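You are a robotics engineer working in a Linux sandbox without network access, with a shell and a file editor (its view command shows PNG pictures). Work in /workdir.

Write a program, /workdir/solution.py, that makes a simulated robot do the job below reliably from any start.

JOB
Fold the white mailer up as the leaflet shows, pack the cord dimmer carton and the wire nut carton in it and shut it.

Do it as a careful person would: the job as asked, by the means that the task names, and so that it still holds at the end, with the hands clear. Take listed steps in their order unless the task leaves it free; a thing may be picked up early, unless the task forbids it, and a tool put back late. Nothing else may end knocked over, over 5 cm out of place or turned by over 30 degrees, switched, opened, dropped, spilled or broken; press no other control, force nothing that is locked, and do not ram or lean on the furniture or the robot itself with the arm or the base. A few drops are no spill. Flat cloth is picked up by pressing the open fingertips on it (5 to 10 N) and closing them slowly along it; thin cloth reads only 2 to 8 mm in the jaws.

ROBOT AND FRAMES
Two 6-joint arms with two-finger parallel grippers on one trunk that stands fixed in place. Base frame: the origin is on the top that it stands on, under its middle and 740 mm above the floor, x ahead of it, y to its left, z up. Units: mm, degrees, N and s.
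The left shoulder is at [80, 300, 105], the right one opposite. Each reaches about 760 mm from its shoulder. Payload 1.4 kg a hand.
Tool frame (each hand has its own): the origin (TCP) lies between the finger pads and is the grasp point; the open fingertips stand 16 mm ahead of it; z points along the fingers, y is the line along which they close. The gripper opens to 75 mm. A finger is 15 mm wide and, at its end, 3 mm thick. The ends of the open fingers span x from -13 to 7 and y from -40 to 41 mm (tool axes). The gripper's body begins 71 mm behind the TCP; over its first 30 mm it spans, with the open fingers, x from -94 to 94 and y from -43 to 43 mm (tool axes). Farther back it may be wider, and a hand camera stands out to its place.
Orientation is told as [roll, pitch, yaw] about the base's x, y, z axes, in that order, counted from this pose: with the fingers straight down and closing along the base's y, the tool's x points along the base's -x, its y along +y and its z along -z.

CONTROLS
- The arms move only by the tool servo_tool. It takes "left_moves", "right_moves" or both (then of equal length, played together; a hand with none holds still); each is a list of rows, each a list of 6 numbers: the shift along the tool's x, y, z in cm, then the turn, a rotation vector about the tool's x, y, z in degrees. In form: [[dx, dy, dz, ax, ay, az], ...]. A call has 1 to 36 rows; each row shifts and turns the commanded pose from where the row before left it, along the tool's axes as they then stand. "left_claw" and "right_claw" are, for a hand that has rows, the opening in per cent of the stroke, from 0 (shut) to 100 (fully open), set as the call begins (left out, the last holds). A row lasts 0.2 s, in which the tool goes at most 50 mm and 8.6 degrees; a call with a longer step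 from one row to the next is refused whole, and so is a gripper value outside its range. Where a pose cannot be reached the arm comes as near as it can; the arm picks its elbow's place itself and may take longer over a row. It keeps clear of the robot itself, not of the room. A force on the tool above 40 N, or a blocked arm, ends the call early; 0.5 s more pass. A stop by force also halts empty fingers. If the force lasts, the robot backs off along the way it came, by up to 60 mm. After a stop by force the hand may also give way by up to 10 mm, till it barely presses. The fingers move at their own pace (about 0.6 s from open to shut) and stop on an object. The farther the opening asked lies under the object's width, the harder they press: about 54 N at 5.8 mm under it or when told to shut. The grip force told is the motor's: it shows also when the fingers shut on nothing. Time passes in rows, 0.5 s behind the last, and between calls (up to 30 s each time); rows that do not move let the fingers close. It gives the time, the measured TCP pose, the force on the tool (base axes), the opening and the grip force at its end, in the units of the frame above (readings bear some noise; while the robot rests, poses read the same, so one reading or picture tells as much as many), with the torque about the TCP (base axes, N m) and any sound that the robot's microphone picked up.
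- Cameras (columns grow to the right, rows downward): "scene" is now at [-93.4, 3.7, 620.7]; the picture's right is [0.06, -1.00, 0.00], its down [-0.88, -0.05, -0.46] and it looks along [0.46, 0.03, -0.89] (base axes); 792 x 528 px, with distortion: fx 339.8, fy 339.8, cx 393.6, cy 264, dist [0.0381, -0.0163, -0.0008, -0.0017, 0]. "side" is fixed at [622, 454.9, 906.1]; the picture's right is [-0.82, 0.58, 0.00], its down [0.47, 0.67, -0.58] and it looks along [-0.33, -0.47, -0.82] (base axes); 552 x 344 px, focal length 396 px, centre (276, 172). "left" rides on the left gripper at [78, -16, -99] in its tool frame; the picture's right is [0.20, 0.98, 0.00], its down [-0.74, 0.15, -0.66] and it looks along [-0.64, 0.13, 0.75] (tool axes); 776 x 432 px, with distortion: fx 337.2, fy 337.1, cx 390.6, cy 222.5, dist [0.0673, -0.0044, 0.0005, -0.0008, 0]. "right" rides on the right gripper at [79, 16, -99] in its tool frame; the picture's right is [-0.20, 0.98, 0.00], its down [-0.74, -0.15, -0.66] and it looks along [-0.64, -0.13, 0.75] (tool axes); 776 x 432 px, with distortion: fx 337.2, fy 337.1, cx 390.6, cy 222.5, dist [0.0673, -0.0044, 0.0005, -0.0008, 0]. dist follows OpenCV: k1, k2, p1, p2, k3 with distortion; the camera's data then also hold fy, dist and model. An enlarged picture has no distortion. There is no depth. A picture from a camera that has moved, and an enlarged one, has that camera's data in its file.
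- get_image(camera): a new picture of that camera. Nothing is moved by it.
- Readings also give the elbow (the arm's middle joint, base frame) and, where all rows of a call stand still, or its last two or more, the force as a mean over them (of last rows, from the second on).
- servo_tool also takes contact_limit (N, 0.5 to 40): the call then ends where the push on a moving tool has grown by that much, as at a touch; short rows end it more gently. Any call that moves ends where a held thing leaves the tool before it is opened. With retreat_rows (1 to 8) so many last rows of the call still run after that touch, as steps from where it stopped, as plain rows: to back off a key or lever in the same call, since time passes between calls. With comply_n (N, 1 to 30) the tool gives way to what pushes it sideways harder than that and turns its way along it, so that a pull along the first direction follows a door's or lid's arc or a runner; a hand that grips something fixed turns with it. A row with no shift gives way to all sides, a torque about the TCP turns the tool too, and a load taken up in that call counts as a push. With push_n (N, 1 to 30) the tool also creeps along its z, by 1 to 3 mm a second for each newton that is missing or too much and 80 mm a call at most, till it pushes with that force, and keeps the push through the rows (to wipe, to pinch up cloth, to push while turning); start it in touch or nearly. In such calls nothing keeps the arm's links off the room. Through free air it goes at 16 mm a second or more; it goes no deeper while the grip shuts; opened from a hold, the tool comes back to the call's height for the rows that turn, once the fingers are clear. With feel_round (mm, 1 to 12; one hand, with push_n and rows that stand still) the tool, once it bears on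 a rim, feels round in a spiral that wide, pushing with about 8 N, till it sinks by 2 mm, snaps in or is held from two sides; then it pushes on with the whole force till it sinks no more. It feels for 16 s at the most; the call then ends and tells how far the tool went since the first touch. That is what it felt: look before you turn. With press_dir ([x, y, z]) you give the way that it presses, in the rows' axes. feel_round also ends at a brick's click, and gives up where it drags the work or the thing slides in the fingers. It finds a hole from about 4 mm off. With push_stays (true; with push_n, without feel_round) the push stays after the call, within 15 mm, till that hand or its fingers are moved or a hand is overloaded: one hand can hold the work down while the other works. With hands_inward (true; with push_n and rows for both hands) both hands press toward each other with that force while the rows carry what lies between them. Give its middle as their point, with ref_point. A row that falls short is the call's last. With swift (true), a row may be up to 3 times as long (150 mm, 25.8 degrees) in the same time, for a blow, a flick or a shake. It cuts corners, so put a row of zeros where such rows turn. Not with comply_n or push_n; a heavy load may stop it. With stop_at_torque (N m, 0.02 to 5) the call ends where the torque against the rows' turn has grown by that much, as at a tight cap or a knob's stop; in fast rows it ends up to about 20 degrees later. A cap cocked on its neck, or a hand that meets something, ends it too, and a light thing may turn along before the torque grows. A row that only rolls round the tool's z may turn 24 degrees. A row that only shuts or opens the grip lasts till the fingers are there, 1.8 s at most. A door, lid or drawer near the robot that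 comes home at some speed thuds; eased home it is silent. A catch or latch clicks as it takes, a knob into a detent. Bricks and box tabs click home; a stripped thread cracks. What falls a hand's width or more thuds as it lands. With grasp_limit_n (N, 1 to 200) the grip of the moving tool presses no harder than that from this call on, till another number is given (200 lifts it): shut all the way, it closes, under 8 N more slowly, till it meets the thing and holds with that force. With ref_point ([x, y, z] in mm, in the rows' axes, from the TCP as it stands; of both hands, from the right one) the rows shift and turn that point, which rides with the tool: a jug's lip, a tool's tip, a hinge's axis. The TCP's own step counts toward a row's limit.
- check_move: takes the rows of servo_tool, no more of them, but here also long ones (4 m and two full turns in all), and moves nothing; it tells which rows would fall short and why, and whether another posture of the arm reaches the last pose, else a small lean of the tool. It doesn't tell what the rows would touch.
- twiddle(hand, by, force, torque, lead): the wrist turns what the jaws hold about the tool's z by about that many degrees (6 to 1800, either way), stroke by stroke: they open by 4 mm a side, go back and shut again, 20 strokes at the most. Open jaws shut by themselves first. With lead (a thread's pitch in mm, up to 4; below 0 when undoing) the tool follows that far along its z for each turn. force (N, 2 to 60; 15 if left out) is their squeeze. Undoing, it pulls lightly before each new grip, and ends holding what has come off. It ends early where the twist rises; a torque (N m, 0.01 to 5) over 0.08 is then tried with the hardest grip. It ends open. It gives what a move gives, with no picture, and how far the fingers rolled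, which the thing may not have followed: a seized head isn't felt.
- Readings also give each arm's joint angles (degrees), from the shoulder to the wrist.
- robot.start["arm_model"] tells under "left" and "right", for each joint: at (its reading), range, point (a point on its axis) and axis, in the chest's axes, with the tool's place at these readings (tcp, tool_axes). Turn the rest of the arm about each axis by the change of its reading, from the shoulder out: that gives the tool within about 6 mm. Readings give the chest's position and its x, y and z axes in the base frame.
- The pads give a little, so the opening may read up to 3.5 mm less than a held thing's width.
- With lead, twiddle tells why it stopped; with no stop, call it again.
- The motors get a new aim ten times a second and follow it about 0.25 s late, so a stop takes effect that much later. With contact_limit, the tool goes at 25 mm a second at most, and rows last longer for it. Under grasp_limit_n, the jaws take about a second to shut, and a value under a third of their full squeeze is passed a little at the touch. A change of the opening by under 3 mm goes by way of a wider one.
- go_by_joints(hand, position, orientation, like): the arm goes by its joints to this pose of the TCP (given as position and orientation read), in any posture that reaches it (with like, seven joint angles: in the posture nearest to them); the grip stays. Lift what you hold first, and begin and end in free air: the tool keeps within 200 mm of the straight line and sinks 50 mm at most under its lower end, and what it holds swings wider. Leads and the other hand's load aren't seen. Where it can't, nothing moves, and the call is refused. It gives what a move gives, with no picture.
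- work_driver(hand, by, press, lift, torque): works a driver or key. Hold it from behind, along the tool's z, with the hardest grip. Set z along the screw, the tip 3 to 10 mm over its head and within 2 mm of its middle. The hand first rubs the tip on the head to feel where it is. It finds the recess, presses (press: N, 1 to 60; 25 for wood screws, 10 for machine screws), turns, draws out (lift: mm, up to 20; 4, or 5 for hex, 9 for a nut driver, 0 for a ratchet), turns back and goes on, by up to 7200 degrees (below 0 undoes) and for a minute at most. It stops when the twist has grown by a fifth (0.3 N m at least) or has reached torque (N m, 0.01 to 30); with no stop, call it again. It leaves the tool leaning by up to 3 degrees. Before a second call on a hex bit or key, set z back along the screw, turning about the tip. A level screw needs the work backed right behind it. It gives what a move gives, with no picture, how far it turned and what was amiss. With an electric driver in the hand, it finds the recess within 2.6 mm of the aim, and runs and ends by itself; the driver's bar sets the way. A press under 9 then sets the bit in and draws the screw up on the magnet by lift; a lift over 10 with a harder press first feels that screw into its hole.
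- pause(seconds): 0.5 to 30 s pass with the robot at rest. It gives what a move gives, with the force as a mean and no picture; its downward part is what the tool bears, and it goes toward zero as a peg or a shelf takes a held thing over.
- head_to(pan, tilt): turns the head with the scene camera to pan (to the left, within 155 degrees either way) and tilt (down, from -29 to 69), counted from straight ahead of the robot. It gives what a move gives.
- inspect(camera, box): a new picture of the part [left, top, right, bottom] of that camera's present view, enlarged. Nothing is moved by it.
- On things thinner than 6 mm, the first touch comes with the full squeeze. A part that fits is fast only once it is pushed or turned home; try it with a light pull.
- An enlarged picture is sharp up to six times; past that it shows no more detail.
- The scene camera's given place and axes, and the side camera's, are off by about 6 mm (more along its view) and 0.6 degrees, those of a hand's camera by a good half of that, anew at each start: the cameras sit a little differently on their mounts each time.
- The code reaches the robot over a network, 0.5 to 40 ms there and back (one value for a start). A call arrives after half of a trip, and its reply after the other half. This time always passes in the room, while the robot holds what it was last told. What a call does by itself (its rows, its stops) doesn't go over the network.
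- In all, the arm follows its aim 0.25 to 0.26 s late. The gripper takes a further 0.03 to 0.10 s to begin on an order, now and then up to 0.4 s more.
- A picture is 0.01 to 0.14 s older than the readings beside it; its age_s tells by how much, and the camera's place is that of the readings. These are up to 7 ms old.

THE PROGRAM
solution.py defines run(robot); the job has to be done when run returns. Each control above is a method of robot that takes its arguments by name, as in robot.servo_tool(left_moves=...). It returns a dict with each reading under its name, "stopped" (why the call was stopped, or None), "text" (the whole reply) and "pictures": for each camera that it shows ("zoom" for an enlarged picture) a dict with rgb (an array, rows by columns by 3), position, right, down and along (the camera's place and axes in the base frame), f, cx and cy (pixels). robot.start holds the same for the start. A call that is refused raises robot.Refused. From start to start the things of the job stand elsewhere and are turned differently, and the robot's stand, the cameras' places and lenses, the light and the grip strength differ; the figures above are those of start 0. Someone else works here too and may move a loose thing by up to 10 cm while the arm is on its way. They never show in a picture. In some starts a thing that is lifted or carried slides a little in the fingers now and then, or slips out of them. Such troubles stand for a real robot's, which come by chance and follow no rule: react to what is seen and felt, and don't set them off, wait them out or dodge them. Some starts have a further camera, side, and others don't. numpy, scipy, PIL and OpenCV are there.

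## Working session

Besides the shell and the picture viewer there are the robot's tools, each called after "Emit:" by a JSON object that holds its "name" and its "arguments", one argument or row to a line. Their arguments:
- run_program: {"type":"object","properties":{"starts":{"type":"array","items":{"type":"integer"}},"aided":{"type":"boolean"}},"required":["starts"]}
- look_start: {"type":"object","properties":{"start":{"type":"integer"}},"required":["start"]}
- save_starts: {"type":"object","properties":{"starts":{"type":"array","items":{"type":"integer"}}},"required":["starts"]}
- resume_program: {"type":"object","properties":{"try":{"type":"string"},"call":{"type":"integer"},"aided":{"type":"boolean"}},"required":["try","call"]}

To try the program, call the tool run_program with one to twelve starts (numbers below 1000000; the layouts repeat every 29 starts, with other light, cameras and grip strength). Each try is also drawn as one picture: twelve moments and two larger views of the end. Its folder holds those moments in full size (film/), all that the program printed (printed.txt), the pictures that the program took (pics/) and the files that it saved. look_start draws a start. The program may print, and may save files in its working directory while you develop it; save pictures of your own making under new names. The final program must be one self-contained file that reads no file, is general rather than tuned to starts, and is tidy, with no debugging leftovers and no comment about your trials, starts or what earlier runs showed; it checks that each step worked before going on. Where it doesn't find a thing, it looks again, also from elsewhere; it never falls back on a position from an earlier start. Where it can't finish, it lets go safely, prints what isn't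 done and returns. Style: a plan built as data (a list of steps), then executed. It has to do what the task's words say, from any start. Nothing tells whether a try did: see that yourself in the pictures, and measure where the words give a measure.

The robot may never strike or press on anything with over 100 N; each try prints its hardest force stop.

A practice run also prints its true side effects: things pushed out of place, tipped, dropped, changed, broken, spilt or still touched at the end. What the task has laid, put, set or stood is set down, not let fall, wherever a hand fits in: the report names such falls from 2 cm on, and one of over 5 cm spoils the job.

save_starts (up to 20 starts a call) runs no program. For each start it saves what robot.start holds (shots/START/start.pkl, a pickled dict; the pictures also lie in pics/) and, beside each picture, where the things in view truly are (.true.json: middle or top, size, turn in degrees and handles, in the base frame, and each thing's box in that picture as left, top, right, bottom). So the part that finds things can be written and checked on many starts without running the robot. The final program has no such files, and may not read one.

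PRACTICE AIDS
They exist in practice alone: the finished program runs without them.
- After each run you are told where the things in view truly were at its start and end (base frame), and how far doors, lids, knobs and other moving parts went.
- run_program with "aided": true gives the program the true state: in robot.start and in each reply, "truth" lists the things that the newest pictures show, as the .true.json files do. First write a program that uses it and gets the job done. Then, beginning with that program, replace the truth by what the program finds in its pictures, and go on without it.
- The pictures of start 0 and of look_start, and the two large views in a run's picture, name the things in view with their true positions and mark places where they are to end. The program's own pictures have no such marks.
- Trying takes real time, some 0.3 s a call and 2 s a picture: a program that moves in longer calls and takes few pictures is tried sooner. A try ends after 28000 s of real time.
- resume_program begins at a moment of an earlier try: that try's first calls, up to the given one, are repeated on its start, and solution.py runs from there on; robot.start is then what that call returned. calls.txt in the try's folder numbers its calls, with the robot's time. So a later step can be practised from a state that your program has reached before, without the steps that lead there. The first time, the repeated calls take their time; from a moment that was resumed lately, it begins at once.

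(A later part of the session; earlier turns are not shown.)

Emit:
{"name": "run_program", "arguments": {
  "starts": [235,236,237,238,239,240,241,242,243,244,245,246]
}}

```text
start 235: the program ran to its end; ended at 1 s after 2 calls; force stops 0; side effects: none; picture: runs/091_start235/film.png
truly, at the start (base frame, mm): white mailer middle [398.0, -248.0, 2.0], turned -4.0 degrees; cord dimmer carton middle [732.0, -126.0, 9.0], turned -37.0 degrees; white mailer inside top [398.0, -244.0, 3.0], turned -4.0 degrees; wire nut carton middle [155.0, -43.0, 9.0], turned 110.0 degrees; mailer leaflet middle [431.0, 191.0, 133.0], turned 13.0 degrees; white mailer front wall middle [393.0, -330.0, 2.0], turned to 0.0 degrees (shut 90.0, open 0.0); white mailer right front ear middle [500.0, -336.0, 2.0], turned to -0.0 degrees (shut 90.0, open 0.0); white mailer left front ear middle [286.0, -322.0, 2.0], turned to -0.0 degrees (shut 90.0, open 0.0); white mailer right outer wall middle [518.0, -255.0, 2.0], turned to -0.0 degrees (shut 90.0, open 0.0); white mailer back wall middle [404.0, -165.0, 2.0], turned to -0.0 degrees (shut 90.0, open 0.0); white mailer left outer wall middle [278.0, -240.0, 2.0], turned to -0.0 degrees (shut 90.0, open 0.0); white mailer right wall top middle [553.0, -258.0, 2.0], turned to -0.0 degrees (shut 90.0, open 0.0); white mailer left wall top middle [244.0, -238.0, 2.0], turned to -0.0 degrees (shut 90.0, open 0.0); white mailer right back ear middle [511.0, -173.0, 2.0], turned to 0.0 degrees (shut 90.0, open 0.0); white mailer left back ear middle [296.0, -159.0, 2.0], turned to 0.0 degrees (shut 90.0, open 0.0); white mailer right inner wall middle [587.0, -260.0, 2.0], turned to -0.0 degrees (shut 90.0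, open 0.0)
truly, at the end (base frame, mm): white mailer middle [398.0, -248.0, 2.0], turned -4.0 degrees; cord dimmer carton middle [732.0, -126.0, 9.0], turned -37.0 degrees; white mailer inside top [398.0, -244.0, 3.0], turned -4.0 degrees; wire nut carton middle [155.0, -43.0, 9.0], turned 110.0 degrees; mailer leaflet middle [431.0, 191.0, 133.0], turned 13.0 degrees; white mailer front wall middle [393.0, -330.0, 2.0], turned to 0.0 degrees (shut 90.0, open 0.0); white mailer right front ear middle [500.0, -336.0, 2.0], turned to -0.0 degrees (shut 90.0, open 0.0); white mailer left front ear middle [286.0, -322.0, 2.0], turned to -0.0 degrees (shut 90.0, open 0.0); white mailer right outer wall middle [518.0, -255.0, 2.0], turned to -0.0 degrees (shut 90.0, open 0.0); white mailer back wall middle [404.0, -165.0, 2.0], turned to -0.0 degrees (shut 90.0, open 0.0); white mailer left outer wall middle [278.0, -240.0, 2.0], turned to -0.0 degrees (shut 90.0, open 0.0); white mailer right wall top middle [553.0, -258.0, 2.0], turned to -0.0 degrees (shut 90.0, open 0.0); white mailer left wall top middle [244.0, -238.0, 2.0], turned to -0.0 degrees (shut 90.0, open 0.0); white mailer right back ear middle [511.0, -173.0, 2.0], turned to 0.0 degrees (shut 90.0, open 0.0); white mailer left back ear middle [296.0, -159.0, 2.0], turned to 0.0 degrees (shut 90.0, open 0.0); white mailer right inner wall middle [587.0, -260.0, 2.0], turned to -0.0 degrees (shut 90.0, open 0.0)
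truly, parts that move: white mailer front wall turns from 90 (shut) to 0 (open) degrees: 0 at the start, 0 to 0 on the way, 0 at the end; white mailer right front ear turns from 90 (shut) to 0 (open) degrees: -0 at the start, -0 to -0 on the way, -0 at the end; white mailer left front ear turns from 90 (shut) to 0 (open) degrees: -0 at the start, -0 to -0 on the way, -0 at the end; white mailer right outer wall turns from 90 (shut) to 0 (open) degrees: -0 at the start, -0 to -0 on the way, -0 at the end; white mailer back wall turns from 90 (shut) to 0 (open) degrees: -0 at the start, -0 to -0 on the way, -0 at the end; white mailer left outer wall turns from 90 (shut) to 0 (open) degrees: -0 at the start, -0 to -0 on the way, -0 at the end; white mailer right wall top turns from 90 (shut) to 0 (open) degrees: -0 at the start, -0 to -0 on the way, -0 at the end; white mailer left wall top turns from 90 (shut) to 0 (open) degrees: -0 at the start, -0 to -0 on the way, -0 at the end
Stopped: the mailer does not lie where both hands can work on it.
Not done: find the flat mailer; check the arms against the cameras; survey the table; make room by the cord dimmer carton; make room by the wire nut carton; draw the blank between the hands; check the arms at the place of work; break the crease of the front wall; raise the front wall and the back wall; turn the box round; stand the front wall upright; fold the left back ear in; fold the left front ear in; fold the right back ear in; fold the right front ear in; roll the left side wall in; roll the right side wall in; pack the cord dimmer carton; pack the wire nut carton; crease the wings of the lid; fold the left wing square; fold the right wing square; fold the flap; shut the lid; press the lid home.

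start 236: the program ran to its end; ended at 744 s after 404 calls; force stops 0; side effects: none; picture: runs/091_start236/film.png
truly, at the start (base frame, mm): white mailer middle [190.0, 166.0, 2.0], turned 101.0 degrees; cord dimmer carton middle [276.0, 486.0, 9.0], turned 127.0 degrees; white mailer inside top [186.0, 165.0, 3.0], turned 101.0 degrees; wire nut carton middle [237.0, -121.0, 9.0], turned -156.0 degrees; white mailer right inner wall middle [155.0, 351.0, 2.0], turned to -0.0 degrees (shut 90.0, open 0.0); yellow t-shirt middle [0.0, 728.0, 35.0], its own corners (two of the hem, then the upper outer ends) [[27.0, 686.0, 1.0], [-10.0, 726.0, 1.0], [27.0, 841.0, 1.0], [36.0, 758.0, 1.0]], the middle of its top edge [21.0, 760.0, 58.0], 16% lying open; white mailer right wall top middle [162.0, 318.0, 2.0], turned to -0.0 degrees (shut 90.0, open 0.0); white mailer right outer wall middle [168.0, 284.0, 2.0], turned to -0.0 degrees (shut 90.0, open 0.0); white mailer right front ear middle [251.0, 286.0, 2.0], turned to -0.0 degrees (shut 90.0, open 0.0); white mailer right back ear middle [90.0, 256.0, 2.0], turned to 0.0 degrees (shut 90.0, open 0.0); white mailer left inner wall middle [225.0, -20.0, 2.0], turned to -0.0 degrees (shut 90.0, open 0.0); white mailer right lid wing middle [10.0, 234.0, 2.0], turned to 0.0 degrees (shut 90.0, open 0.0); white mailer left wall top middle [219.0, 13.0, 2.0], turned to -0.0 degrees (shut 90.0, open 0.0); white mailer front wall middle [272.0, 181.0, 2.0], turned to 0.0 degrees (shut 90.0, open 0.0); white mailer left front ear middle [290.0, 75.0, 2.0], turned to -0.0 degrees (shut 90.0, open 0.0); white mailer left outer wall middle [213.0, 48.0, 2.0], turned to -0.0 degrees (shut 90.0,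 open 0.0)
truly, at the end (base frame, mm): white mailer middle [285.0, -5.0, 2.0], turned -92.0 degrees; cord dimmer carton middle [281.0, -7.0, 12.0], turned 89.0 degrees; white mailer inside top [289.0, -5.0, 3.0], turned -92.0 degrees; wire nut carton middle [283.0, -5.0, 30.0], turned 88.0 degrees; white mailer right wall top middle [282.0, -90.0, 64.0], turned to 94.9 degrees (shut 90.0, open 0.0); white mailer left wall top middle [289.0, 81.0, 64.0], turned to 92.3 degrees (shut 90.0, open 0.0); white mailer right outer wall middle [282.0, -93.0, 33.0], turned to 89.6 degrees (shut 90.0, open 0.0); white mailer right front ear middle [251.0, -88.0, 33.0], turned to 89.4 degrees (shut 90.0, open 0.0); white mailer right inner wall middle [282.0, -86.0, 33.0], turned to 84.5 degrees (shut 90.0, open 0.0); white mailer right back ear middle [310.0, -91.0, 31.0], turned to 89.5 degrees (shut 90.0, open 0.0); white mailer right lid wing middle [284.0, -81.0, 39.0], turned to 92.2 degrees (shut 90.0, open 0.0); white mailer left outer wall middle [289.0, 84.0, 33.0], turned to 89.6 degrees (shut 90.0, open 0.0); white mailer left front ear middle [258.0, 82.0, 33.0], turned to 89.4 degrees (shut 90.0, open 0.0); white mailer left inner wall middle [289.0, 77.0, 34.0], turned to 87.0 degrees (shut 90.0, open 0.0); white mailer left lid wing middle [290.0, 72.0, 39.0], turned to 90.5 degrees (shut 90.0, open 0.0); white mailer left back ear middle [317.0, 79.0, 31.0], turned to 89.5 degrees (shut 90.0, open 0.0)
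truly, parts that move: white mailer right inner wall turns from 90 (shut) to 0 (open) degrees: -0 at the start, -0 to 110.7 on the way, 84.5 at the end; white mailer right wall top turns from 90 (shut) to 0 (open) degrees: -0 at the start, -0.8 to 98.5 on the way, 94.9 at the end; white mailer right outer wall turns from 90 (shut) to 0 (open) degrees: -0 at the start, -4.5 to 90.4 on the way, 89.6 at the end; white mailer right front ear turns from 90 (shut) to 0 (open) degrees: -0 at the start, -42.3 to 148.2 on the way, 89.4 at the end; white mailer right back ear turns from 90 (shut) to 0 (open) degrees: 0 at the start, 0 to 151.2 on the way, 89.5 at the end; white mailer left inner wall turns from 90 (shut) to 0 (open) degrees: -0 at the start, -0 to 110.8 on the way, 87 at the end; white mailer right lid wing turns from 90 (shut) to 0 (open) degrees: 0 at the start, -1.3 to 172 on the way, 92.2 at the end; white mailer left wall top turns from 90 (shut) to 0 (open) degrees: -0 at the start, -0.7 to 98.9 on the way, 92.3 at the end
The mailer is folded, packed and shut.

start 237: the program ran to its end; ended at 734 s after 413 calls; force stops 0; side effects: none; picture: runs/091_start237/film.png
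truly, at the start (base frame, mm): white mailer middle [183.0, 28.0, 2.0], turned 68.0 degrees; cord dimmer carton middle [253.0, 387.0, 9.0], turned 160.0 degrees; white mailer inside top [179.0, 29.0, 3.0], turned 68.0 degrees; wire nut carton middle [284.0, -208.0, 9.0], turned 105.0 degrees; white mailer right inner wall middle [253.0, 203.0, 2.0], turned to -0.0 degrees (shut 90.0, open 0.0); white mailer right wall top middle [241.0, 171.0, 2.0], turned to -0.0 degrees (shut 90.0, open 0.0); white mailer right front ear middle [299.0, 97.0, 2.0], turned to -0.0 degrees (shut 90.0, open 0.0); white mailer right outer wall middle [228.0, 139.0, 2.0], turned to -0.0 degrees (shut 90.0, open 0.0); white mailer left front ear middle [218.0, -102.0, 2.0], turned to -0.0 degrees (shut 90.0, open 0.0); white mailer right back ear middle [147.0, 158.0, 2.0], turned to 0.0 degrees (shut 90.0, open 0.0); white mailer left inner wall middle [112.0, -147.0, 2.0], turned to -0.0 degrees (shut 90.0, open 0.0); white mailer front wall middle [259.0, -3.0, 2.0], turned to 0.0 degrees (shut 90.0, open 0.0); white mailer left wall top middle [125.0, -116.0, 2.0], turned to -0.0 degrees (shut 90.0, open 0.0); white mailer left outer wall middle [138.0, -83.0, 2.0], turned to -0.0 degrees (shut 90.0, open 0.0); white mailer right lid wing middle [68.0, 182.0, 2.0], turned to 0.0 degrees (shut 90.0, open 0.0); white mailer back wall middle [106.0, 59.0, 2.0], turned to -0.0 degrees (shut 90.0, open 0.0)
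truly, at the end (base frame, mm): white mailer middle [285.0, 5.0, 2.0], turned -91.0 degrees; cord dimmer carton middle [282.0, 2.0, 12.0], turned 90.0 degrees; white mailer left wall top middle [287.0, 90.0, 64.0], turned to 91.8 degrees (shut 90.0, open 0.0); white mailer right wall top middle [284.0, -80.0, 64.0], turned to 94.8 degrees (shut 90.0, open 0.0); white mailer left outer wall middle [287.0, 93.0, 33.0], turned to 89.6 degrees (shut 90.0, open 0.0); white mailer left front ear middle [256.0, 91.0, 33.0], turned to 89.4 degrees (shut 90.0, open 0.0); white mailer right outer wall middle [284.0, -84.0, 33.0], turned to 89.6 degrees (shut 90.0, open 0.0); white mailer left inner wall middle [287.0, 86.0, 34.0], turned to 87.5 degrees (shut 90.0, open 0.0); white mailer right front ear middle [253.0, -80.0, 33.0], turned to 89.4 degrees (shut 90.0, open 0.0); white mailer left lid wing middle [288.0, 82.0, 39.0], turned to 90.2 degrees (shut 90.0, open 0.0); white mailer left back ear middle [315.0, 89.0, 31.0], turned to 89.5 degrees (shut 90.0, open 0.0); white mailer right inner wall middle [284.0, -77.0, 33.0], turned to 84.5 degrees (shut 90.0, open 0.0); white mailer right back ear middle [312.0, -81.0, 31.0], turned to 89.5 degrees (shut 90.0, open 0.0); white mailer right lid wing middle [285.0, -72.0, 39.0], turned to 90.9 degrees (shut 90.0, open 0.0); white mailer lid middle [286.0, 5.0, 62.0], turned to 91.4 degrees (shut 90.0, open 0.0); white mailer tuck flap middle [236.0, 6.0, 32.0], turned to 88.1 degrees (shut 90.0, open 0.0)
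truly, parts that move: white mailer right inner wall turns from 90 (shut) to 0 (open) degrees: -0 at the start, -0 to 112.5 on the way, 84.5 at the end; white mailer right wall top turns from 90 (shut) to 0 (open) degrees: -0 at the start, -0.8 to 99 on the way, 94.8 at the end; white mailer right front ear turns from 90 (shut) to 0 (open) degrees: -0 at the start, -50.6 to 148.3 on the way, 89.4 at the end; white mailer right outer wall turns from 90 (shut) to 0 (open) degrees: -0 at the start, -2.9 to 90.4 on the way, 89.6 at the end; white mailer left front ear turns from 90 (shut) to 0 (open) degrees: -0 at the start, -50.6 to 148.7 on the way, 89.4 at the end; white mailer right back ear turns from 90 (shut) to 0 (open) degrees: 0 at the start, -0.1 to 149.7 on the way, 89.5 at the end; white mailer left inner wall turns from 90 (shut) to 0 (open) degrees: -0 at the start, -0.1 to 110.2 on the way, 87.5 at the end; white mailer front wall turns from 90 (shut) to 0 (open) degrees: 0 at the start, -22.7 to 154.4 on the way, 86.6 at the end
The mailer is folded, packed and shut.

start 238: the program ran to its end; ended at 761 s after 410 calls; force stops 0; side effects: none; picture: runs/091_start238/film.png
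truly, at the start (base frame, mm): white mailer middle [203.0, 211.0, 2.0], turned 65.0 degrees; cord dimmer carton middle [197.0, 614.0, 9.0], turned -37.0 degrees; white mailer inside top [199.0, 213.0, 3.0], turned 65.0 degrees; wire nut carton middle [231.0, -83.0, 9.0], turned -51.0 degrees; white mailer right front ear middle [323.0, 273.0, 2.0], turned to -0.0 degrees (shut 90.0, open 0.0); white mailer right wall top middle [269.0, 351.0, 2.0], turned to -0.0 degrees (shut 90.0, open 0.0); white mailer right inner wall middle [284.0, 382.0, 2.0], turned to -0.0 degrees (shut 90.0, open 0.0); white mailer right outer wall middle [254.0, 320.0, 2.0], turned to -0.0 degrees (shut 90.0, open 0.0); white mailer front wall middle [278.0, 176.0, 2.0], turned to 0.0 degrees (shut 90.0, open 0.0); white mailer right back ear middle [175.0, 343.0, 2.0], turned to 0.0 degrees (shut 90.0, open 0.0); white mailer back wall middle [128.0, 247.0, 2.0], turned to -0.0 degrees (shut 90.0, open 0.0); white mailer left front ear middle [231.0, 79.0, 2.0], turned to -0.0 degrees (shut 90.0, open 0.0); white mailer right lid wing middle [97.0, 372.0, 2.0], turned to 0.0 degrees (shut 90.0, open 0.0); white mailer left outer wall middle [152.0, 103.0, 2.0], turned to -0.0 degrees (shut 90.0, open 0.0); white mailer lid middle [54.0, 282.0, 2.0], turned to -0.0 degrees (shut 90.0, open 0.0); white mailer left wall top middle [137.0, 71.0, 2.0], turned to -0.0 degrees (shut 90.0, open 0.0)
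truly, at the end (base frame, mm): white mailer middle [270.0, -6.0, 2.0], turned -90.0 degrees; cord dimmer carton middle [266.0, -7.0, 12.0], turned 89.0 degrees; white mailer inside top [274.0, -6.0, 3.0], turned -90.0 degrees; wire nut carton middle [265.0, -8.0, 30.0], turned -90.0 degrees; white mailer right wall top middle [269.0, -91.0, 64.0], turned to 94.8 degrees (shut 90.0, open 0.0); white mailer left wall top middle [270.0, 79.0, 65.0], turned to 90.3 degrees (shut 90.0, open 0.0); white mailer right outer wall middle [269.0, -94.0, 33.0], turned to 89.6 degrees (shut 90.0, open 0.0); white mailer right front ear middle [239.0, -91.0, 33.0], turned to 89.4 degrees (shut 90.0, open 0.0); white mailer right back ear middle [298.0, -91.0, 31.0], turned to 89.5 degrees (shut 90.0, open 0.0); white mailer right inner wall middle [269.0, -87.0, 33.0], turned to 84.6 degrees (shut 90.0, open 0.0); white mailer right lid wing middle [271.0, -82.0, 39.0], turned to 90.6 degrees (shut 90.0, open 0.0); white mailer left outer wall middle [270.0, 83.0, 33.0], turned to 89.6 degrees (shut 90.0, open 0.0); white mailer left back ear middle [298.0, 79.0, 31.0], turned to 89.5 degrees (shut 90.0, open 0.0); white mailer left front ear middle [240.0, 80.0, 33.0], turned to 89.4 degrees (shut 90.0, open 0.0); white mailer left inner wall middle [270.0, 76.0, 34.0], turned to 89.0 degrees (shut 90.0, open 0.0); white mailer left lid wing middle [271.0, 71.0, 39.0], turned to 90.2 degrees (shut 90.0, open 0.0)
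truly, parts that move: white mailer right front ear turns from 90 (shut) to 0 (open) degrees: -0 at the start, -43.1 to 148.5 on the way, 89.4 at the end; white mailer right wall top turns from 90 (shut) to 0 (open) degrees: -0 at the start, -0.7 to 99 on the way, 94.8 at the end; white mailer right inner wall turns from 90 (shut) to 0 (open) degrees: -0 at the start, -0 to 109.5 on the way, 84.6 at the end; white mailer right outer wall turns from 90 (shut) to 0 (open) degrees: -0 at the start, -4.2 to 90.4 on the way, 89.6 at the end; white mailer front wall turns from 90 (shut) to 0 (open) degrees: 0 at the start, -24.2 to 152.3 on the way, 87 at the end; white mailer right back ear turns from 90 (shut) to 0 (open) degrees: 0 at the start, 0 to 148 on the way, 89.5 at the end; white mailer back wall turns from 90 (shut) to 0 (open) degrees: -0 at the start, -0.1 to 138.3 on the way, 91.2 at the end; white mailer left front ear turns from 90 (shut) to 0 (open) degrees: -0 at the start, -43.1 to 149 on the way, 89.4 at the end
The mailer is folded, packed and shut.

start 239: the program ran to its end; ended at 749 s after 411 calls; force stops 0; side effects: none; picture: runs/091_start239/film.png
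truly, at the start (base frame, mm): white mailer middle [182.0, 76.0, 2.0], turned 110.0 degrees; cord dimmer carton middle [128.0, 428.0, 9.0], turned 136.0 degrees; white mailer inside top [178.0, 75.0, 3.0], turned 110.0 degrees; wire nut carton middle [297.0, -189.0, 9.0], turned -60.0 degrees; yellow t-shirt middle [0.0, 628.0, 35.0], its own corners (two of the hem, then the upper outer ends) [[27.0, 586.0, 1.0], [-10.0, 626.0, 1.0], [27.0, 741.0, 1.0], [36.0, 658.0, 1.0]], the middle of its top edge [21.0, 660.0, 58.0], 16% lying open; white mailer left inner wall middle [246.0, -101.0, 2.0], turned to -0.0 degrees (shut 90.0, open 0.0); white mailer left wall top middle [234.0, -69.0, 2.0], turned to -0.0 degrees (shut 90.0, open 0.0); white mailer right inner wall middle [119.0, 254.0, 2.0], turned to -0.0 degrees (shut 90.0, open 0.0); white link lead middle [52.0, 875.0, 3.0]; blue link lead middle [-48.0, 850.0, 2.0]; white mailer left outer wall middle [223.0, -37.0, 2.0], turned to -0.0 degrees (shut 90.0, open 0.0); white mailer left front ear middle [295.0, 3.0, 2.0], turned to -0.0 degrees (shut 90.0, open 0.0); white mailer right wall top middle [130.0, 222.0, 2.0], turned to -0.0 degrees (shut 90.0, open 0.0); white mailer left back ear middle [142.0, -52.0, 2.0], turned to 0.0 degrees (shut 90.0, open 0.0); white mailer right outer wall middle [142.0, 189.0, 2.0], turned to -0.0 degrees (shut 90.0, open 0.0); white mailer right front ear middle [223.0, 205.0, 2.0], turned to -0.0 degrees (shut 90.0, open 0.0)
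truly, at the end (base frame, mm): white mailer middle [297.0, 0.0, 2.0], turned -90.0 degrees; cord dimmer carton middle [294.0, -1.0, 12.0], turned -90.0 degrees; white mailer inside top [301.0, 0.0, 3.0], turned -90.0 degrees; wire nut carton middle [294.0, 1.0, 30.0], turned 91.0 degrees; white mailer left wall top middle [297.0, 85.0, 64.0], turned to 91.8 degrees (shut 90.0, open 0.0); white mailer right wall top middle [298.0, -85.0, 64.0], turned to 94.6 degrees (shut 90.0, open 0.0); white mailer left outer wall middle [297.0, 88.0, 33.0], turned to 89.6 degrees (shut 90.0, open 0.0); white mailer right outer wall middle [298.0, -89.0, 33.0], turned to 89.6 degrees (shut 90.0, open 0.0); white mailer left front ear middle [267.0, 85.0, 33.0], turned to 89.4 degrees (shut 90.0, open 0.0); white mailer right front ear middle [267.0, -85.0, 33.0], turned to 89.4 degrees (shut 90.0, open 0.0); white mailer left inner wall middle [297.0, 81.0, 34.0], turned to 87.5 degrees (shut 90.0, open 0.0); white mailer right inner wall middle [298.0, -82.0, 33.0], turned to 84.7 degrees (shut 90.0, open 0.0); white mailer left lid wing middle [299.0, 77.0, 39.0], turned to 90.3 degrees (shut 90.0, open 0.0); white mailer right lid wing middle [299.0, -77.0, 39.0], turned to 91.1 degrees (shut 90.0, open 0.0); white mailer left back ear middle [326.0, 85.0, 31.0], turned to 89.5 degrees (shut 90.0, open 0.0); white mailer right back ear middle [326.0, -85.0, 31.0], turned to 89.5 degrees (shut 90.0, open 0.0)
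truly, parts that move: white mailer left inner wall turns from 90 (shut) to 0 (open) degrees: -0 at the start, -0 to 112.7 on the way, 87.5 at the end; white mailer left wall top turns from 90 (shut) to 0 (open) degrees: -0 at the start, -0.7 to 99.2 on the way, 91.8 at the end; white mailer right inner wall turns from 90 (shut) to 0 (open) degrees: -0 at the start, -0 to 113.4 on the way, 84.7 at the end; white mailer left outer wall turns from 90 (shut) to 0 (open) degrees: -0 at the start, -0.9 to 90.4 on the way, 89.6 at the end; white mailer left front ear turns from 90 (shut) to 0 (open) degrees: -0 at the start, -43.3 to 149.3 on the way, 89.4 at the end; white mailer right wall top turns from 90 (shut) to 0 (open) degrees: -0 at the start, -0.6 to 99.1 on the way, 94.6 at the end; white mailer left back ear turns from 90 (shut) to 0 (open) degrees: 0 at the start, -0.3 to 148.5 on the way, 89.5 at the end; white mailer right outer wall turns from 90 (shut) to 0 (open) degrees: -0 at the start, -4.3 to 90.4 on the way, 89.6 at the end
The mailer is folded, packed and shut.

start 240: the program ran to its end; ended at 752 s after 418 calls; force stops 0; side effects: none; picture: runs/091_start240/film.png
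truly, at the start (base frame, mm): white mailer middle [220.0, 127.0, 2.0], turned 118.0 degrees; cord dimmer carton middle [178.0, 535.0, 9.0], turned 16.0 degrees; white mailer inside top [217.0, 126.0, 3.0], turned 118.0 degrees; wire nut carton middle [188.0, -189.0, 9.0], turned -55.0 degrees; white mailer right front ear middle [242.0, 261.0, 2.0], turned to -0.0 degrees (shut 90.0, open 0.0); white mailer front wall middle [293.0, 166.0, 2.0], turned to 0.0 degrees (shut 90.0, open 0.0); white mailer left front ear middle [343.0, 71.0, 2.0], turned to -0.0 degrees (shut 90.0, open 0.0); white mailer right outer wall middle [164.0, 233.0, 2.0], turned to -0.0 degrees (shut 90.0, open 0.0); white mailer right wall top middle [148.0, 264.0, 2.0], turned to -0.0 degrees (shut 90.0, open 0.0); white mailer right inner wall middle [132.0, 294.0, 2.0], turned to -0.0 degrees (shut 90.0, open 0.0); white mailer left inner wall middle [309.0, -39.0, 2.0], turned to -0.0 degrees (shut 90.0, open 0.0); white mailer left outer wall middle [277.0, 22.0, 2.0], turned to -0.0 degrees (shut 90.0, open 0.0); white mailer left wall top middle [293.0, -9.0, 2.0], turned to -0.0 degrees (shut 90.0, open 0.0); white mailer right back ear middle [98.0, 184.0, 2.0], turned to 0.0 degrees (shut 90.0, open 0.0); white mailer back wall middle [147.0, 88.0, 2.0], turned to -0.0 degrees (shut 90.0, open 0.0); white mailer left back ear middle [199.0, -6.0, 2.0], turned to 0.0 degrees (shut 90.0, open 0.0)
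truly, at the end (base frame, mm): white mailer middle [282.0, 6.0, 2.0], turned -88.0 degrees; cord dimmer carton middle [279.0, 8.0, 12.0], turned -88.0 degrees; white mailer inside top [286.0, 6.0, 3.0], turned -88.0 degrees; wire nut carton middle [280.0, 7.0, 30.0], turned 92.0 degrees; white mailer left wall top middle [279.0, 91.0, 64.0], turned to 92.5 degrees (shut 90.0, open 0.0); white mailer right wall top middle [284.0, -79.0, 64.0], turned to 94.5 degrees (shut 90.0, open 0.0); white mailer left outer wall middle [279.0, 94.0, 33.0], turned to 89.6 degrees (shut 90.0, open 0.0); white mailer left front ear middle [249.0, 90.0, 33.0], turned to 89.4 degrees (shut 90.0, open 0.0); white mailer left inner wall middle [279.0, 87.0, 34.0], turned to 86.8 degrees (shut 90.0, open 0.0); white mailer left lid wing middle [281.0, 83.0, 39.0], turned to 90.2 degrees (shut 90.0, open 0.0); white mailer left back ear middle [307.0, 92.0, 31.0], turned to 89.5 degrees (shut 90.0, open 0.0); white mailer right outer wall middle [284.0, -83.0, 33.0], turned to 89.6 degrees (shut 90.0, open 0.0); white mailer right front ear middle [254.0, -80.0, 33.0], turned to 89.4 degrees (shut 90.0, open 0.0); white mailer right inner wall middle [284.0, -75.0, 33.0], turned to 84.9 degrees (shut 90.0, open 0.0); white mailer right lid wing middle [285.0, -71.0, 39.0], turned to 90.4 degrees (shut 90.0, open 0.0); white mailer right back ear middle [312.0, -78.0, 31.0], turned to 89.5 degrees (shut 90.0, open 0.0)
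truly, parts that move: white mailer right front ear turns from 90 (shut) to 0 (open) degrees: -0 at the start, -51.6 to 148.1 on the way, 89.4 at the end; white mailer front wall turns from 90 (shut) to 0 (open) degrees: 0 at the start, -23.4 to 154.7 on the way, 87.3 at the end; white mailer left front ear turns from 90 (shut) to 0 (open) degrees: -0 at the start, -51.6 to 149.1 on the way, 89.4 at the end; white mailer right outer wall turns from 90 (shut) to 0 (open) degrees: -0 at the start, -3.8 to 90.4 on the way, 89.6 at the end; white mailer right wall top turns from 90 (shut) to 0 (open) degrees: -0 at the start, -0.6 to 98.2 on the way, 94.5 at the end; white mailer right inner wall turns from 90 (shut) to 0 (open) degrees: -0 at the start, -0 to 112.9 on the way, 84.9 at the end; white mailer left inner wall turns from 90 (shut) to 0 (open) degrees: -0 at the start, -0 to 112.7 on the way, 86.8 at the end; white mailer left outer wall turns from 90 (shut) to 0 (open) degrees: -0 at the start, -1.7 to 90.4 on the way, 89.6 at the end
The mailer is folded, packed and shut.

start 241: the program ran to its end; ended at 744 s after 409 calls; force stops 0; side effects: none; picture: runs/091_start241/film.png
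truly, at the start (base frame, mm): white mailer middle [219.0, 157.0, 2.0], turned 76.0 degrees; cord dimmer carton middle [123.0, 517.0, 9.0], turned 40.0 degrees; white mailer inside top [215.0, 158.0, 3.0], turned 76.0 degrees; wire nut carton middle [137.0, -177.0, 9.0], turned 100.0 degrees; white mailer right front ear middle [324.0, 241.0, 2.0], turned to -0.0 degrees (shut 90.0, open 0.0); white mailer right inner wall middle [266.0, 340.0, 2.0], turned to -0.0 degrees (shut 90.0, open 0.0); white mailer right wall top middle [257.0, 307.0, 2.0], turned to -0.0 degrees (shut 90.0, open 0.0); white mailer right outer wall middle [249.0, 273.0, 2.0], turned to -0.0 degrees (shut 90.0, open 0.0); white mailer front wall middle [299.0, 136.0, 2.0], turned to 0.0 degrees (shut 90.0, open 0.0); white mailer right back ear middle [166.0, 281.0, 2.0], turned to 0.0 degrees (shut 90.0, open 0.0); white mailer back wall middle [138.0, 177.0, 2.0], turned to -0.0 degrees (shut 90.0, open 0.0); white mailer left front ear middle [271.0, 32.0, 2.0], turned to -0.0 degrees (shut 90.0, open 0.0); white mailer right lid wing middle [84.0, 294.0, 2.0], turned to 0.0 degrees (shut 90.0, open 0.0); white mailer left outer wall middle [189.0, 40.0, 2.0], turned to -0.0 degrees (shut 90.0, open 0.0); white mailer lid middle [59.0, 197.0, 2.0], turned to -0.0 degrees (shut 90.0, open 0.0); white mailer left inner wall middle [172.0, -26.0, 2.0], turned to -0.0 degrees (shut 90.0, open 0.0)
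truly, at the end (base frame, mm): white mailer middle [277.0, 6.0, 2.0], turned -91.0 degrees; cord dimmer carton middle [275.0, 5.0, 12.0], turned -91.0 degrees; white mailer inside top [281.0, 6.0, 3.0], turned -91.0 degrees; wire nut carton middle [274.0, 6.0, 30.0], turned 88.0 degrees; white mailer left wall top middle [279.0, 91.0, 64.0], turned to 91.5 degrees (shut 90.0, open 0.0); white mailer right wall top middle [276.0, -79.0, 64.0], turned to 94.3 degrees (shut 90.0, open 0.0); white mailer left outer wall middle [279.0, 95.0, 33.0], turned to 89.6 degrees (shut 90.0, open 0.0); white mailer left front ear middle [249.0, 92.0, 32.0], turned to 89.4 degrees (shut 90.0, open 0.0); white mailer left inner wall middle [279.0, 88.0, 34.0], turned to 87.9 degrees (shut 90.0, open 0.0); white mailer left lid wing middle [280.0, 83.0, 39.0], turned to 90.5 degrees (shut 90.0, open 0.0); white mailer left back ear middle [307.0, 91.0, 31.0], turned to 89.5 degrees (shut 90.0, open 0.0); white mailer right outer wall middle [276.0, -82.0, 33.0], turned to 89.6 degrees (shut 90.0, open 0.0); white mailer right front ear middle [246.0, -78.0, 32.0], turned to 89.4 degrees (shut 90.0, open 0.0); white mailer right back ear middle [304.0, -79.0, 31.0], turned to 89.5 degrees (shut 90.0, open 0.0); white mailer right inner wall middle [276.0, -75.0, 33.0], turned to 85.1 degrees (shut 90.0, open 0.0); white mailer right lid wing middle [278.0, -70.0, 39.0], turned to 90.9 degrees (shut 90.0, open 0.0)
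truly, parts that move: white mailer right front ear turns from 90 (shut) to 0 (open) degrees: -0 at the start, -50.1 to 148.9 on the way, 89.4 at the end; white mailer right inner wall turns from 90 (shut) to 0 (open) degrees: -0 at the start, -0 to 109.1 on the way, 85.1 at the end; white mailer right wall top turns from 90 (shut) to 0 (open) degrees: -0 at the start, -0.7 to 99.1 on the way, 94.3 at the end; white mailer right outer wall turns from 90 (shut) to 0 (open) degrees: -0 at the start, -3.9 to 90.4 on the way, 89.6 at the end; white mailer front wall turns from 90 (shut) to 0 (open) degrees: 0 at the start, -23.4 to 154.2 on the way, 88.1 at the end; white mailer right back ear turns from 90 (shut) to 0 (open) degrees: 0 at the start, 0 to 150 on the way, 89.5 at the end; white mailer back wall turns from 90 (shut) to 0 (open) degrees: -0 at the start, -0.2 to 138.2 on the way, 91.2 at the end; white mailer left front ear turns from 90 (shut) to 0 (open) degrees: -0 at the start, -50.1 to 148.4 on the way, 89.4 at the end
The mailer is folded, packed and shut.

start 242: the program ran to its end; ended at 779 s after 441 calls; force stops 3, the hardest at 40 N; side effects: none; picture: runs/091_start242/film.png
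truly, at the start (base frame, mm): white mailer middle [248.0, 226.0, 2.0], turned 107.0 degrees; cord dimmer carton middle [95.0, 529.0, 9.0], turned -2.0 degrees; white mailer inside top [244.0, 225.0, 3.0], turned 107.0 degrees; wire nut carton middle [146.0, -73.0, 9.0], turned -99.0 degrees; white mailer front wall middle [327.0, 250.0, 2.0], turned to 0.0 degrees (shut 90.0, open 0.0); white mailer right front ear middle [294.0, 353.0, 2.0], turned to -0.0 degrees (shut 90.0, open 0.0); white mailer left front ear middle [357.0, 147.0, 2.0], turned to -0.0 degrees (shut 90.0, open 0.0); white mailer right outer wall middle [213.0, 341.0, 2.0], turned to -0.0 degrees (shut 90.0, open 0.0); white mailer right wall top middle [203.0, 374.0, 2.0], turned to -0.0 degrees (shut 90.0, open 0.0); white mailer left outer wall middle [283.0, 111.0, 2.0], turned to -0.0 degrees (shut 90.0, open 0.0); white mailer right inner wall middle [193.0, 407.0, 2.0], turned to -0.0 degrees (shut 90.0, open 0.0); white mailer left wall top middle [293.0, 78.0, 2.0], turned to -0.0 degrees (shut 90.0, open 0.0); white mailer back wall middle [168.0, 202.0, 2.0], turned to -0.0 degrees (shut 90.0, open 0.0); white mailer right back ear middle [138.0, 305.0, 2.0], turned to 0.0 degrees (shut 90.0, open 0.0); white mailer left inner wall middle [303.0, 46.0, 2.0], turned to -0.0 degrees (shut 90.0, open 0.0); white mailer left back ear middle [201.0, 100.0, 2.0], turned to 0.0 degrees (shut 90.0, open 0.0)
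truly, at the end (base frame, mm): white mailer middle [285.0, 0.0, 2.0], turned -87.0 degrees; cord dimmer carton middle [281.0, 0.0, 12.0], turned -87.0 degrees; white mailer inside top [289.0, 0.0, 3.0], turned -87.0 degrees; wire nut carton middle [283.0, -2.0, 30.0], turned -86.0 degrees; white mailer left wall top middle [281.0, 85.0, 64.0], turned to 92.5 degrees (shut 90.0, open 0.0); white mailer right wall top middle [290.0, -85.0, 64.0], turned to 94.2 degrees (shut 90.0, open 0.0); white mailer left outer wall middle [281.0, 88.0, 33.0], turned to 89.6 degrees (shut 90.0, open 0.0); white mailer right outer wall middle [290.0, -89.0, 33.0], turned to 89.6 degrees (shut 90.0, open 0.0); white mailer right front ear middle [259.0, -87.0, 33.0], turned to 89.4 degrees (shut 90.0, open 0.0); white mailer left front ear middle [250.0, 83.0, 33.0], turned to 89.4 degrees (shut 90.0, open 0.0); white mailer left back ear middle [309.0, 86.0, 31.0], turned to 89.5 degrees (shut 90.0, open 0.0); white mailer left inner wall middle [281.0, 81.0, 34.0], turned to 86.9 degrees (shut 90.0, open 0.0); white mailer left lid wing middle [283.0, 77.0, 39.0], turned to 90.1 degrees (shut 90.0, open 0.0); white mailer right inner wall middle [290.0, -82.0, 33.0], turned to 85.2 degrees (shut 90.0, open 0.0); white mailer right lid wing middle [291.0, -77.0, 39.0], turned to 90.9 degrees (shut 90.0, open 0.0); white mailer right back ear middle [318.0, -84.0, 31.0], turned to 89.5 degrees (shut 90.0, open 0.0)
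truly, parts that move: white mailer front wall turns from 90 (shut) to 0 (open) degrees: 0 at the start, -24.6 to 151 on the way, 86.6 at the end; white mailer right front ear turns from 90 (shut) to 0 (open) degrees: -0 at the start, -37.7 to 149.3 on the way, 89.4 at the end; white mailer left front ear turns from 90 (shut) to 0 (open) degrees: -0 at the start, -37.7 to 148.1 on the way, 89.4 at the end; white mailer right outer wall turns from 90 (shut) to 0 (open) degrees: -0 at the start, -4.2 to 90.4 on the way, 89.6 at the end; white mailer right wall top turns from 90 (shut) to 0 (open) degrees: -0 at the start, -0.8 to 98.7 on the way, 94.2 at the end; white mailer left outer wall turns from 90 (shut) to 0 (open) degrees: -0 at the start, -0.4 to 90.4 on the way, 89.6 at the end; white mailer right inner wall turns from 90 (shut) to 0 (open) degrees: -0 at the start, -0 to 113 on the way, 85.2 at the end; white mailer left wall top turns from 90 (shut) to 0 (open) degrees: -0 at the start, -0.8 to 98.2 on the way, 92.5 at the end
roll the right side wall in: stopped in row 4 (right hand): the force on the tool passed its limit at 40 N (the readings are from after the stop); the commanded pose is now the measured one; trying again
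The mailer is folded, packed and shut.

start 243: the program ran to its end; ended at 747 s after 406 calls; force stops 0; side effects: none; picture: runs/091_start243/film.png
truly, at the start (base frame, mm): white mailer middle [235.0, 112.0, 2.0], turned 106.0 degrees; cord dimmer carton middle [197.0, 456.0, 9.0], turned 62.0 degrees; white mailer inside top [231.0, 110.0, 3.0], turned 106.0 degrees; wire nut carton middle [151.0, -174.0, 9.0], turned 1.0 degrees; yellow t-shirt middle [0.0, 678.0, 35.0], its own corners (two of the hem, then the upper outer ends) [[27.0, 636.0, 1.0], [-10.0, 676.0, 1.0], [27.0, 791.0, 1.0], [36.0, 708.0, 1.0]], the middle of its top edge [21.0, 710.0, 58.0], 16% lying open; white mailer right inner wall middle [181.0, 293.0, 2.0], turned to -0.0 degrees (shut 90.0, open 0.0); white mailer left inner wall middle [288.0, -70.0, 2.0], turned to -0.0 degrees (shut 90.0, open 0.0); white mailer right wall top middle [191.0, 260.0, 2.0], turned to -0.0 degrees (shut 90.0, open 0.0); white mailer left wall top middle [278.0, -37.0, 2.0], turned to -0.0 degrees (shut 90.0, open 0.0); white mailer right outer wall middle [201.0, 227.0, 2.0], turned to -0.0 degrees (shut 90.0, open 0.0); white mailer right front ear middle [282.0, 238.0, 2.0], turned to -0.0 degrees (shut 90.0, open 0.0); white mailer left outer wall middle [268.0, -4.0, 2.0], turned to -0.0 degrees (shut 90.0, open 0.0); white mailer left front ear middle [343.0, 31.0, 2.0], turned to -0.0 degrees (shut 90.0, open 0.0); white mailer right back ear middle [126.0, 192.0, 2.0], turned to 0.0 degrees (shut 90.0, open 0.0); white mailer left back ear middle [187.0, -15.0, 2.0], turned to 0.0 degrees (shut 90.0, open 0.0); white mailer right lid wing middle [49.0, 161.0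, 2.0], turned to 0.0 degrees (shut 90.0, open 0.0)
truly, at the end (base frame, mm): white mailer middle [283.0, -3.0, 2.0], turned -91.0 degrees; cord dimmer carton middle [279.0, -2.0, 12.0], turned -91.0 degrees; white mailer inside top [287.0, -3.0, 3.0], turned -91.0 degrees; wire nut carton middle [281.0, -5.0, 30.0], turned -92.0 degrees; white mailer right wall top middle [283.0, -88.0, 64.0], turned to 94.9 degrees (shut 90.0, open 0.0); white mailer left wall top middle [284.0, 82.0, 64.0], turned to 91.0 degrees (shut 90.0, open 0.0); white mailer right outer wall middle [283.0, -91.0, 33.0], turned to 89.6 degrees (shut 90.0, open 0.0); white mailer left outer wall middle [284.0, 86.0, 33.0], turned to 89.6 degrees (shut 90.0, open 0.0); white mailer right front ear middle [252.0, -88.0, 33.0], turned to 89.4 degrees (shut 90.0, open 0.0); white mailer left front ear middle [253.0, 83.0, 33.0], turned to 89.4 degrees (shut 90.0, open 0.0); white mailer right inner wall middle [283.0, -84.0, 33.0], turned to 84.4 degrees (shut 90.0, open 0.0); white mailer left inner wall middle [284.0, 79.0, 34.0], turned to 88.3 degrees (shut 90.0, open 0.0); white mailer right lid wing middle [284.0, -80.0, 39.0], turned to 90.4 degrees (shut 90.0, open 0.0); white mailer right back ear middle [311.0, -88.0, 31.0], turned to 89.5 degrees (shut 90.0, open 0.0); white mailer left lid wing middle [286.0, 74.0, 39.0], turned to 90.2 degrees (shut 90.0, open 0.0); white mailer left back ear middle [312.0, 82.0, 31.0], turned to 89.5 degrees (shut 90.0, open 0.0)
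truly, parts that move: white mailer right inner wall turns from 90 (shut) to 0 (open) degrees: -0 at the start, -0 to 109.6 on the way, 84.4 at the end; white mailer left inner wall turns from 90 (shut) to 0 (open) degrees: -0 at the start, -0 to 109.6 on the way, 88.3 at the end; white mailer right wall top turns from 90 (shut) to 0 (open) degrees: -0 at the start, -0.6 to 99.1 on the way, 94.9 at the end; white mailer left wall top turns from 90 (shut) to 0 (open) degrees: -0 at the start, -0.7 to 98.2 on the way, 91 at the end; white mailer right outer wall turns from 90 (shut) to 0 (open) degrees: -0 at the start, -4.3 to 90.4 on the way, 89.6 at the end; white mailer right front ear turns from 90 (shut) to 0 (open) degrees: -0 at the start, -40.7 to 148.7 on the way, 89.4 at the end; white mailer left outer wall turns from 90 (shut) to 0 (open) degrees: -0 at the start, -0.4 to 90.4 on the way, 89.6 at the end; white mailer left front ear turns from 90 (shut) to 0 (open) degrees: -0 at the start, -40.7 to 149.2 on the way, 89.4 at the end
The mailer is folded, packed and shut.

start 244: the program ran to its end; ended at 762 s after 416 calls; force stops 1, the hardest at 40 N; side effects: none; picture: runs/091_start244/film.png
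truly, at the start (base frame, mm): white mailer middle [211.0, 200.0, 2.0], turned 70.0 degrees; cord dimmer carton middle [249.0, 598.0, 9.0], turned -29.0 degrees; white mailer inside top [207.0, 201.0, 3.0], turned 70.0 degrees; wire nut carton middle [15.0, -128.0, 9.0], turned 114.0 degrees; white mailer right front ear middle [323.0, 274.0, 2.0], turned to -0.0 degrees (shut 90.0, open 0.0); white mailer right wall top middle [263.0, 346.0, 2.0], turned to -0.0 degrees (shut 90.0, open 0.0); white mailer right inner wall middle [274.0, 378.0, 2.0], turned to -0.0 degrees (shut 90.0, open 0.0); white mailer right outer wall middle [251.0, 313.0, 2.0], turned to -0.0 degrees (shut 90.0, open 0.0); white mailer front wall middle [288.0, 172.0, 2.0], turned to 0.0 degrees (shut 90.0, open 0.0); white mailer right back ear middle [170.0, 328.0, 2.0], turned to 0.0 degrees (shut 90.0, open 0.0); white mailer left front ear middle [251.0, 71.0, 2.0], turned to -0.0 degrees (shut 90.0, open 0.0); white mailer back wall middle [132.0, 228.0, 2.0], turned to -0.0 degrees (shut 90.0, open 0.0); white mailer left outer wall middle [170.0, 87.0, 2.0], turned to -0.0 degrees (shut 90.0, open 0.0); white mailer right lid wing middle [89.0, 349.0, 2.0], turned to 0.0 degrees (shut 90.0, open 0.0); white mailer left wall top middle [158.0, 54.0, 2.0], turned to -0.0 degrees (shut 90.0, open 0.0); white mailer lid middle [56.0, 255.0, 2.0], turned to -0.0 degrees (shut 90.0, open 0.0)
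truly, at the end (base frame, mm): white mailer middle [291.0, -3.0, 2.0], turned -92.0 degrees; cord dimmer carton middle [288.0, -6.0, 12.0], turned 87.0 degrees; white mailer inside top [295.0, -3.0, 3.0], turned -92.0 degrees; wire nut carton middle [286.0, -2.0, 30.0], turned 88.0 degrees; white mailer left wall top middle [294.0, 82.0, 64.0], turned to 92.9 degrees (shut 90.0, open 0.0); white mailer right wall top middle [288.0, -88.0, 64.0], turned to 94.9 degrees (shut 90.0, open 0.0); white mailer left outer wall middle [294.0, 85.0, 33.0], turned to 89.6 degrees (shut 90.0, open 0.0); white mailer right outer wall middle [287.0, -92.0, 33.0], turned to 89.6 degrees (shut 90.0, open 0.0); white mailer left front ear middle [264.0, 83.0, 32.0], turned to 89.4 degrees (shut 90.0, open 0.0); white mailer right front ear middle [257.0, -87.0, 32.0], turned to 89.4 degrees (shut 90.0, open 0.0); white mailer left inner wall middle [294.0, 78.0, 34.0], turned to 86.4 degrees (shut 90.0, open 0.0); white mailer right inner wall middle [288.0, -85.0, 33.0], turned to 84.5 degrees (shut 90.0, open 0.0); white mailer left lid wing middle [295.0, 73.0, 39.0], turned to 90.8 degrees (shut 90.0, open 0.0); white mailer right back ear middle [316.0, -89.0, 31.0], turned to 89.5 degrees (shut 90.0, open 0.0); white mailer right lid wing middle [289.0, -80.0, 39.0], turned to 90.8 degrees (shut 90.0, open 0.0); white mailer left back ear middle [322.0, 81.0, 31.0], turned to 89.5 degrees (shut 90.0, open 0.0)
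truly, parts that move: white mailer right front ear turns from 90 (shut) to 0 (open) degrees: -0 at the start, -51.7 to 149.2 on the way, 89.4 at the end; white mailer right wall top turns from 90 (shut) to 0 (open) degrees: -0 at the start, -0.6 to 99.2 on the way, 94.9 at the end; white mailer right inner wall turns from 90 (shut) to 0 (open) degrees: -0 at the start, -0 to 111.2 on the way, 84.5 at the end; white mailer right outer wall turns from 90 (shut) to 0 (open) degrees: -0 at the start, -1.6 to 90.4 on the way, 89.6 at the end; white mailer front wall turns from 90 (shut) to 0 (open) degrees: 0 at the start, -20.7 to 154.7 on the way, 87.6 at the end; white mailer right back ear turns from 90 (shut) to 0 (open) degrees: 0 at the start, -0.1 to 150.5 on the way, 89.5 at the end; white mailer left front ear turns from 90 (shut) to 0 (open) degrees: -0 at the start, -51.7 to 149.1 on the way, 89.4 at the end; white mailer back wall turns from 90 (shut) to 0 (open) degrees: -0 at the start, -0 to 136.7 on the way, 91.2 at the end
The mailer is folded, packed and shut.

start 245: the program ran to its end; ended at 729 s after 403 calls; force stops 0; side effects: none; picture: runs/091_start245/film.png
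truly, at the start (base frame, mm): white mailer middle [189.0, 37.0, 2.0], turned 97.0 degrees; cord dimmer carton middle [259.0, 339.0, 9.0], turned -106.0 degrees; white mailer inside top [186.0, 36.0, 3.0], turned 97.0 degrees; wire nut carton middle [172.0, -449.0, 9.0], turned -173.0 degrees; white mailer right front ear middle [258.0, 153.0, 2.0], turned to -0.0 degrees (shut 90.0, open 0.0); white mailer right inner wall middle [168.0, 224.0, 2.0], turned to -0.0 degrees (shut 90.0, open 0.0); white mailer right wall top middle [172.0, 191.0, 2.0], turned to -0.0 degrees (shut 90.0, open 0.0); white mailer right outer wall middle [176.0, 156.0, 2.0], turned to -0.0 degrees (shut 90.0, open 0.0); white mailer front wall middle [272.0, 46.0, 2.0], turned to 0.0 degrees (shut 90.0, open 0.0); white mailer right back ear middle [96.0, 134.0, 2.0], turned to 0.0 degrees (shut 90.0, open 0.0); white mailer left front ear middle [283.0, -61.0, 2.0], turned to -0.0 degrees (shut 90.0, open 0.0); white mailer left inner wall middle [211.0, -151.0, 2.0], turned to -0.0 degrees (shut 90.0, open 0.0); white mailer back wall middle [107.0, 27.0, 2.0], turned to -0.0 degrees (shut 90.0, open 0.0); white mailer left wall top middle [207.0, -117.0, 2.0], turned to -0.0 degrees (shut 90.0, open 0.0); white mailer right lid wing middle [15.0, 118.0, 2.0], turned to 0.0 degrees (shut 90.0, open 0.0); white mailer left outer wall middle [203.0, -82.0, 2.0], turned to -0.0 degrees (shut 90.0, open 0.0)
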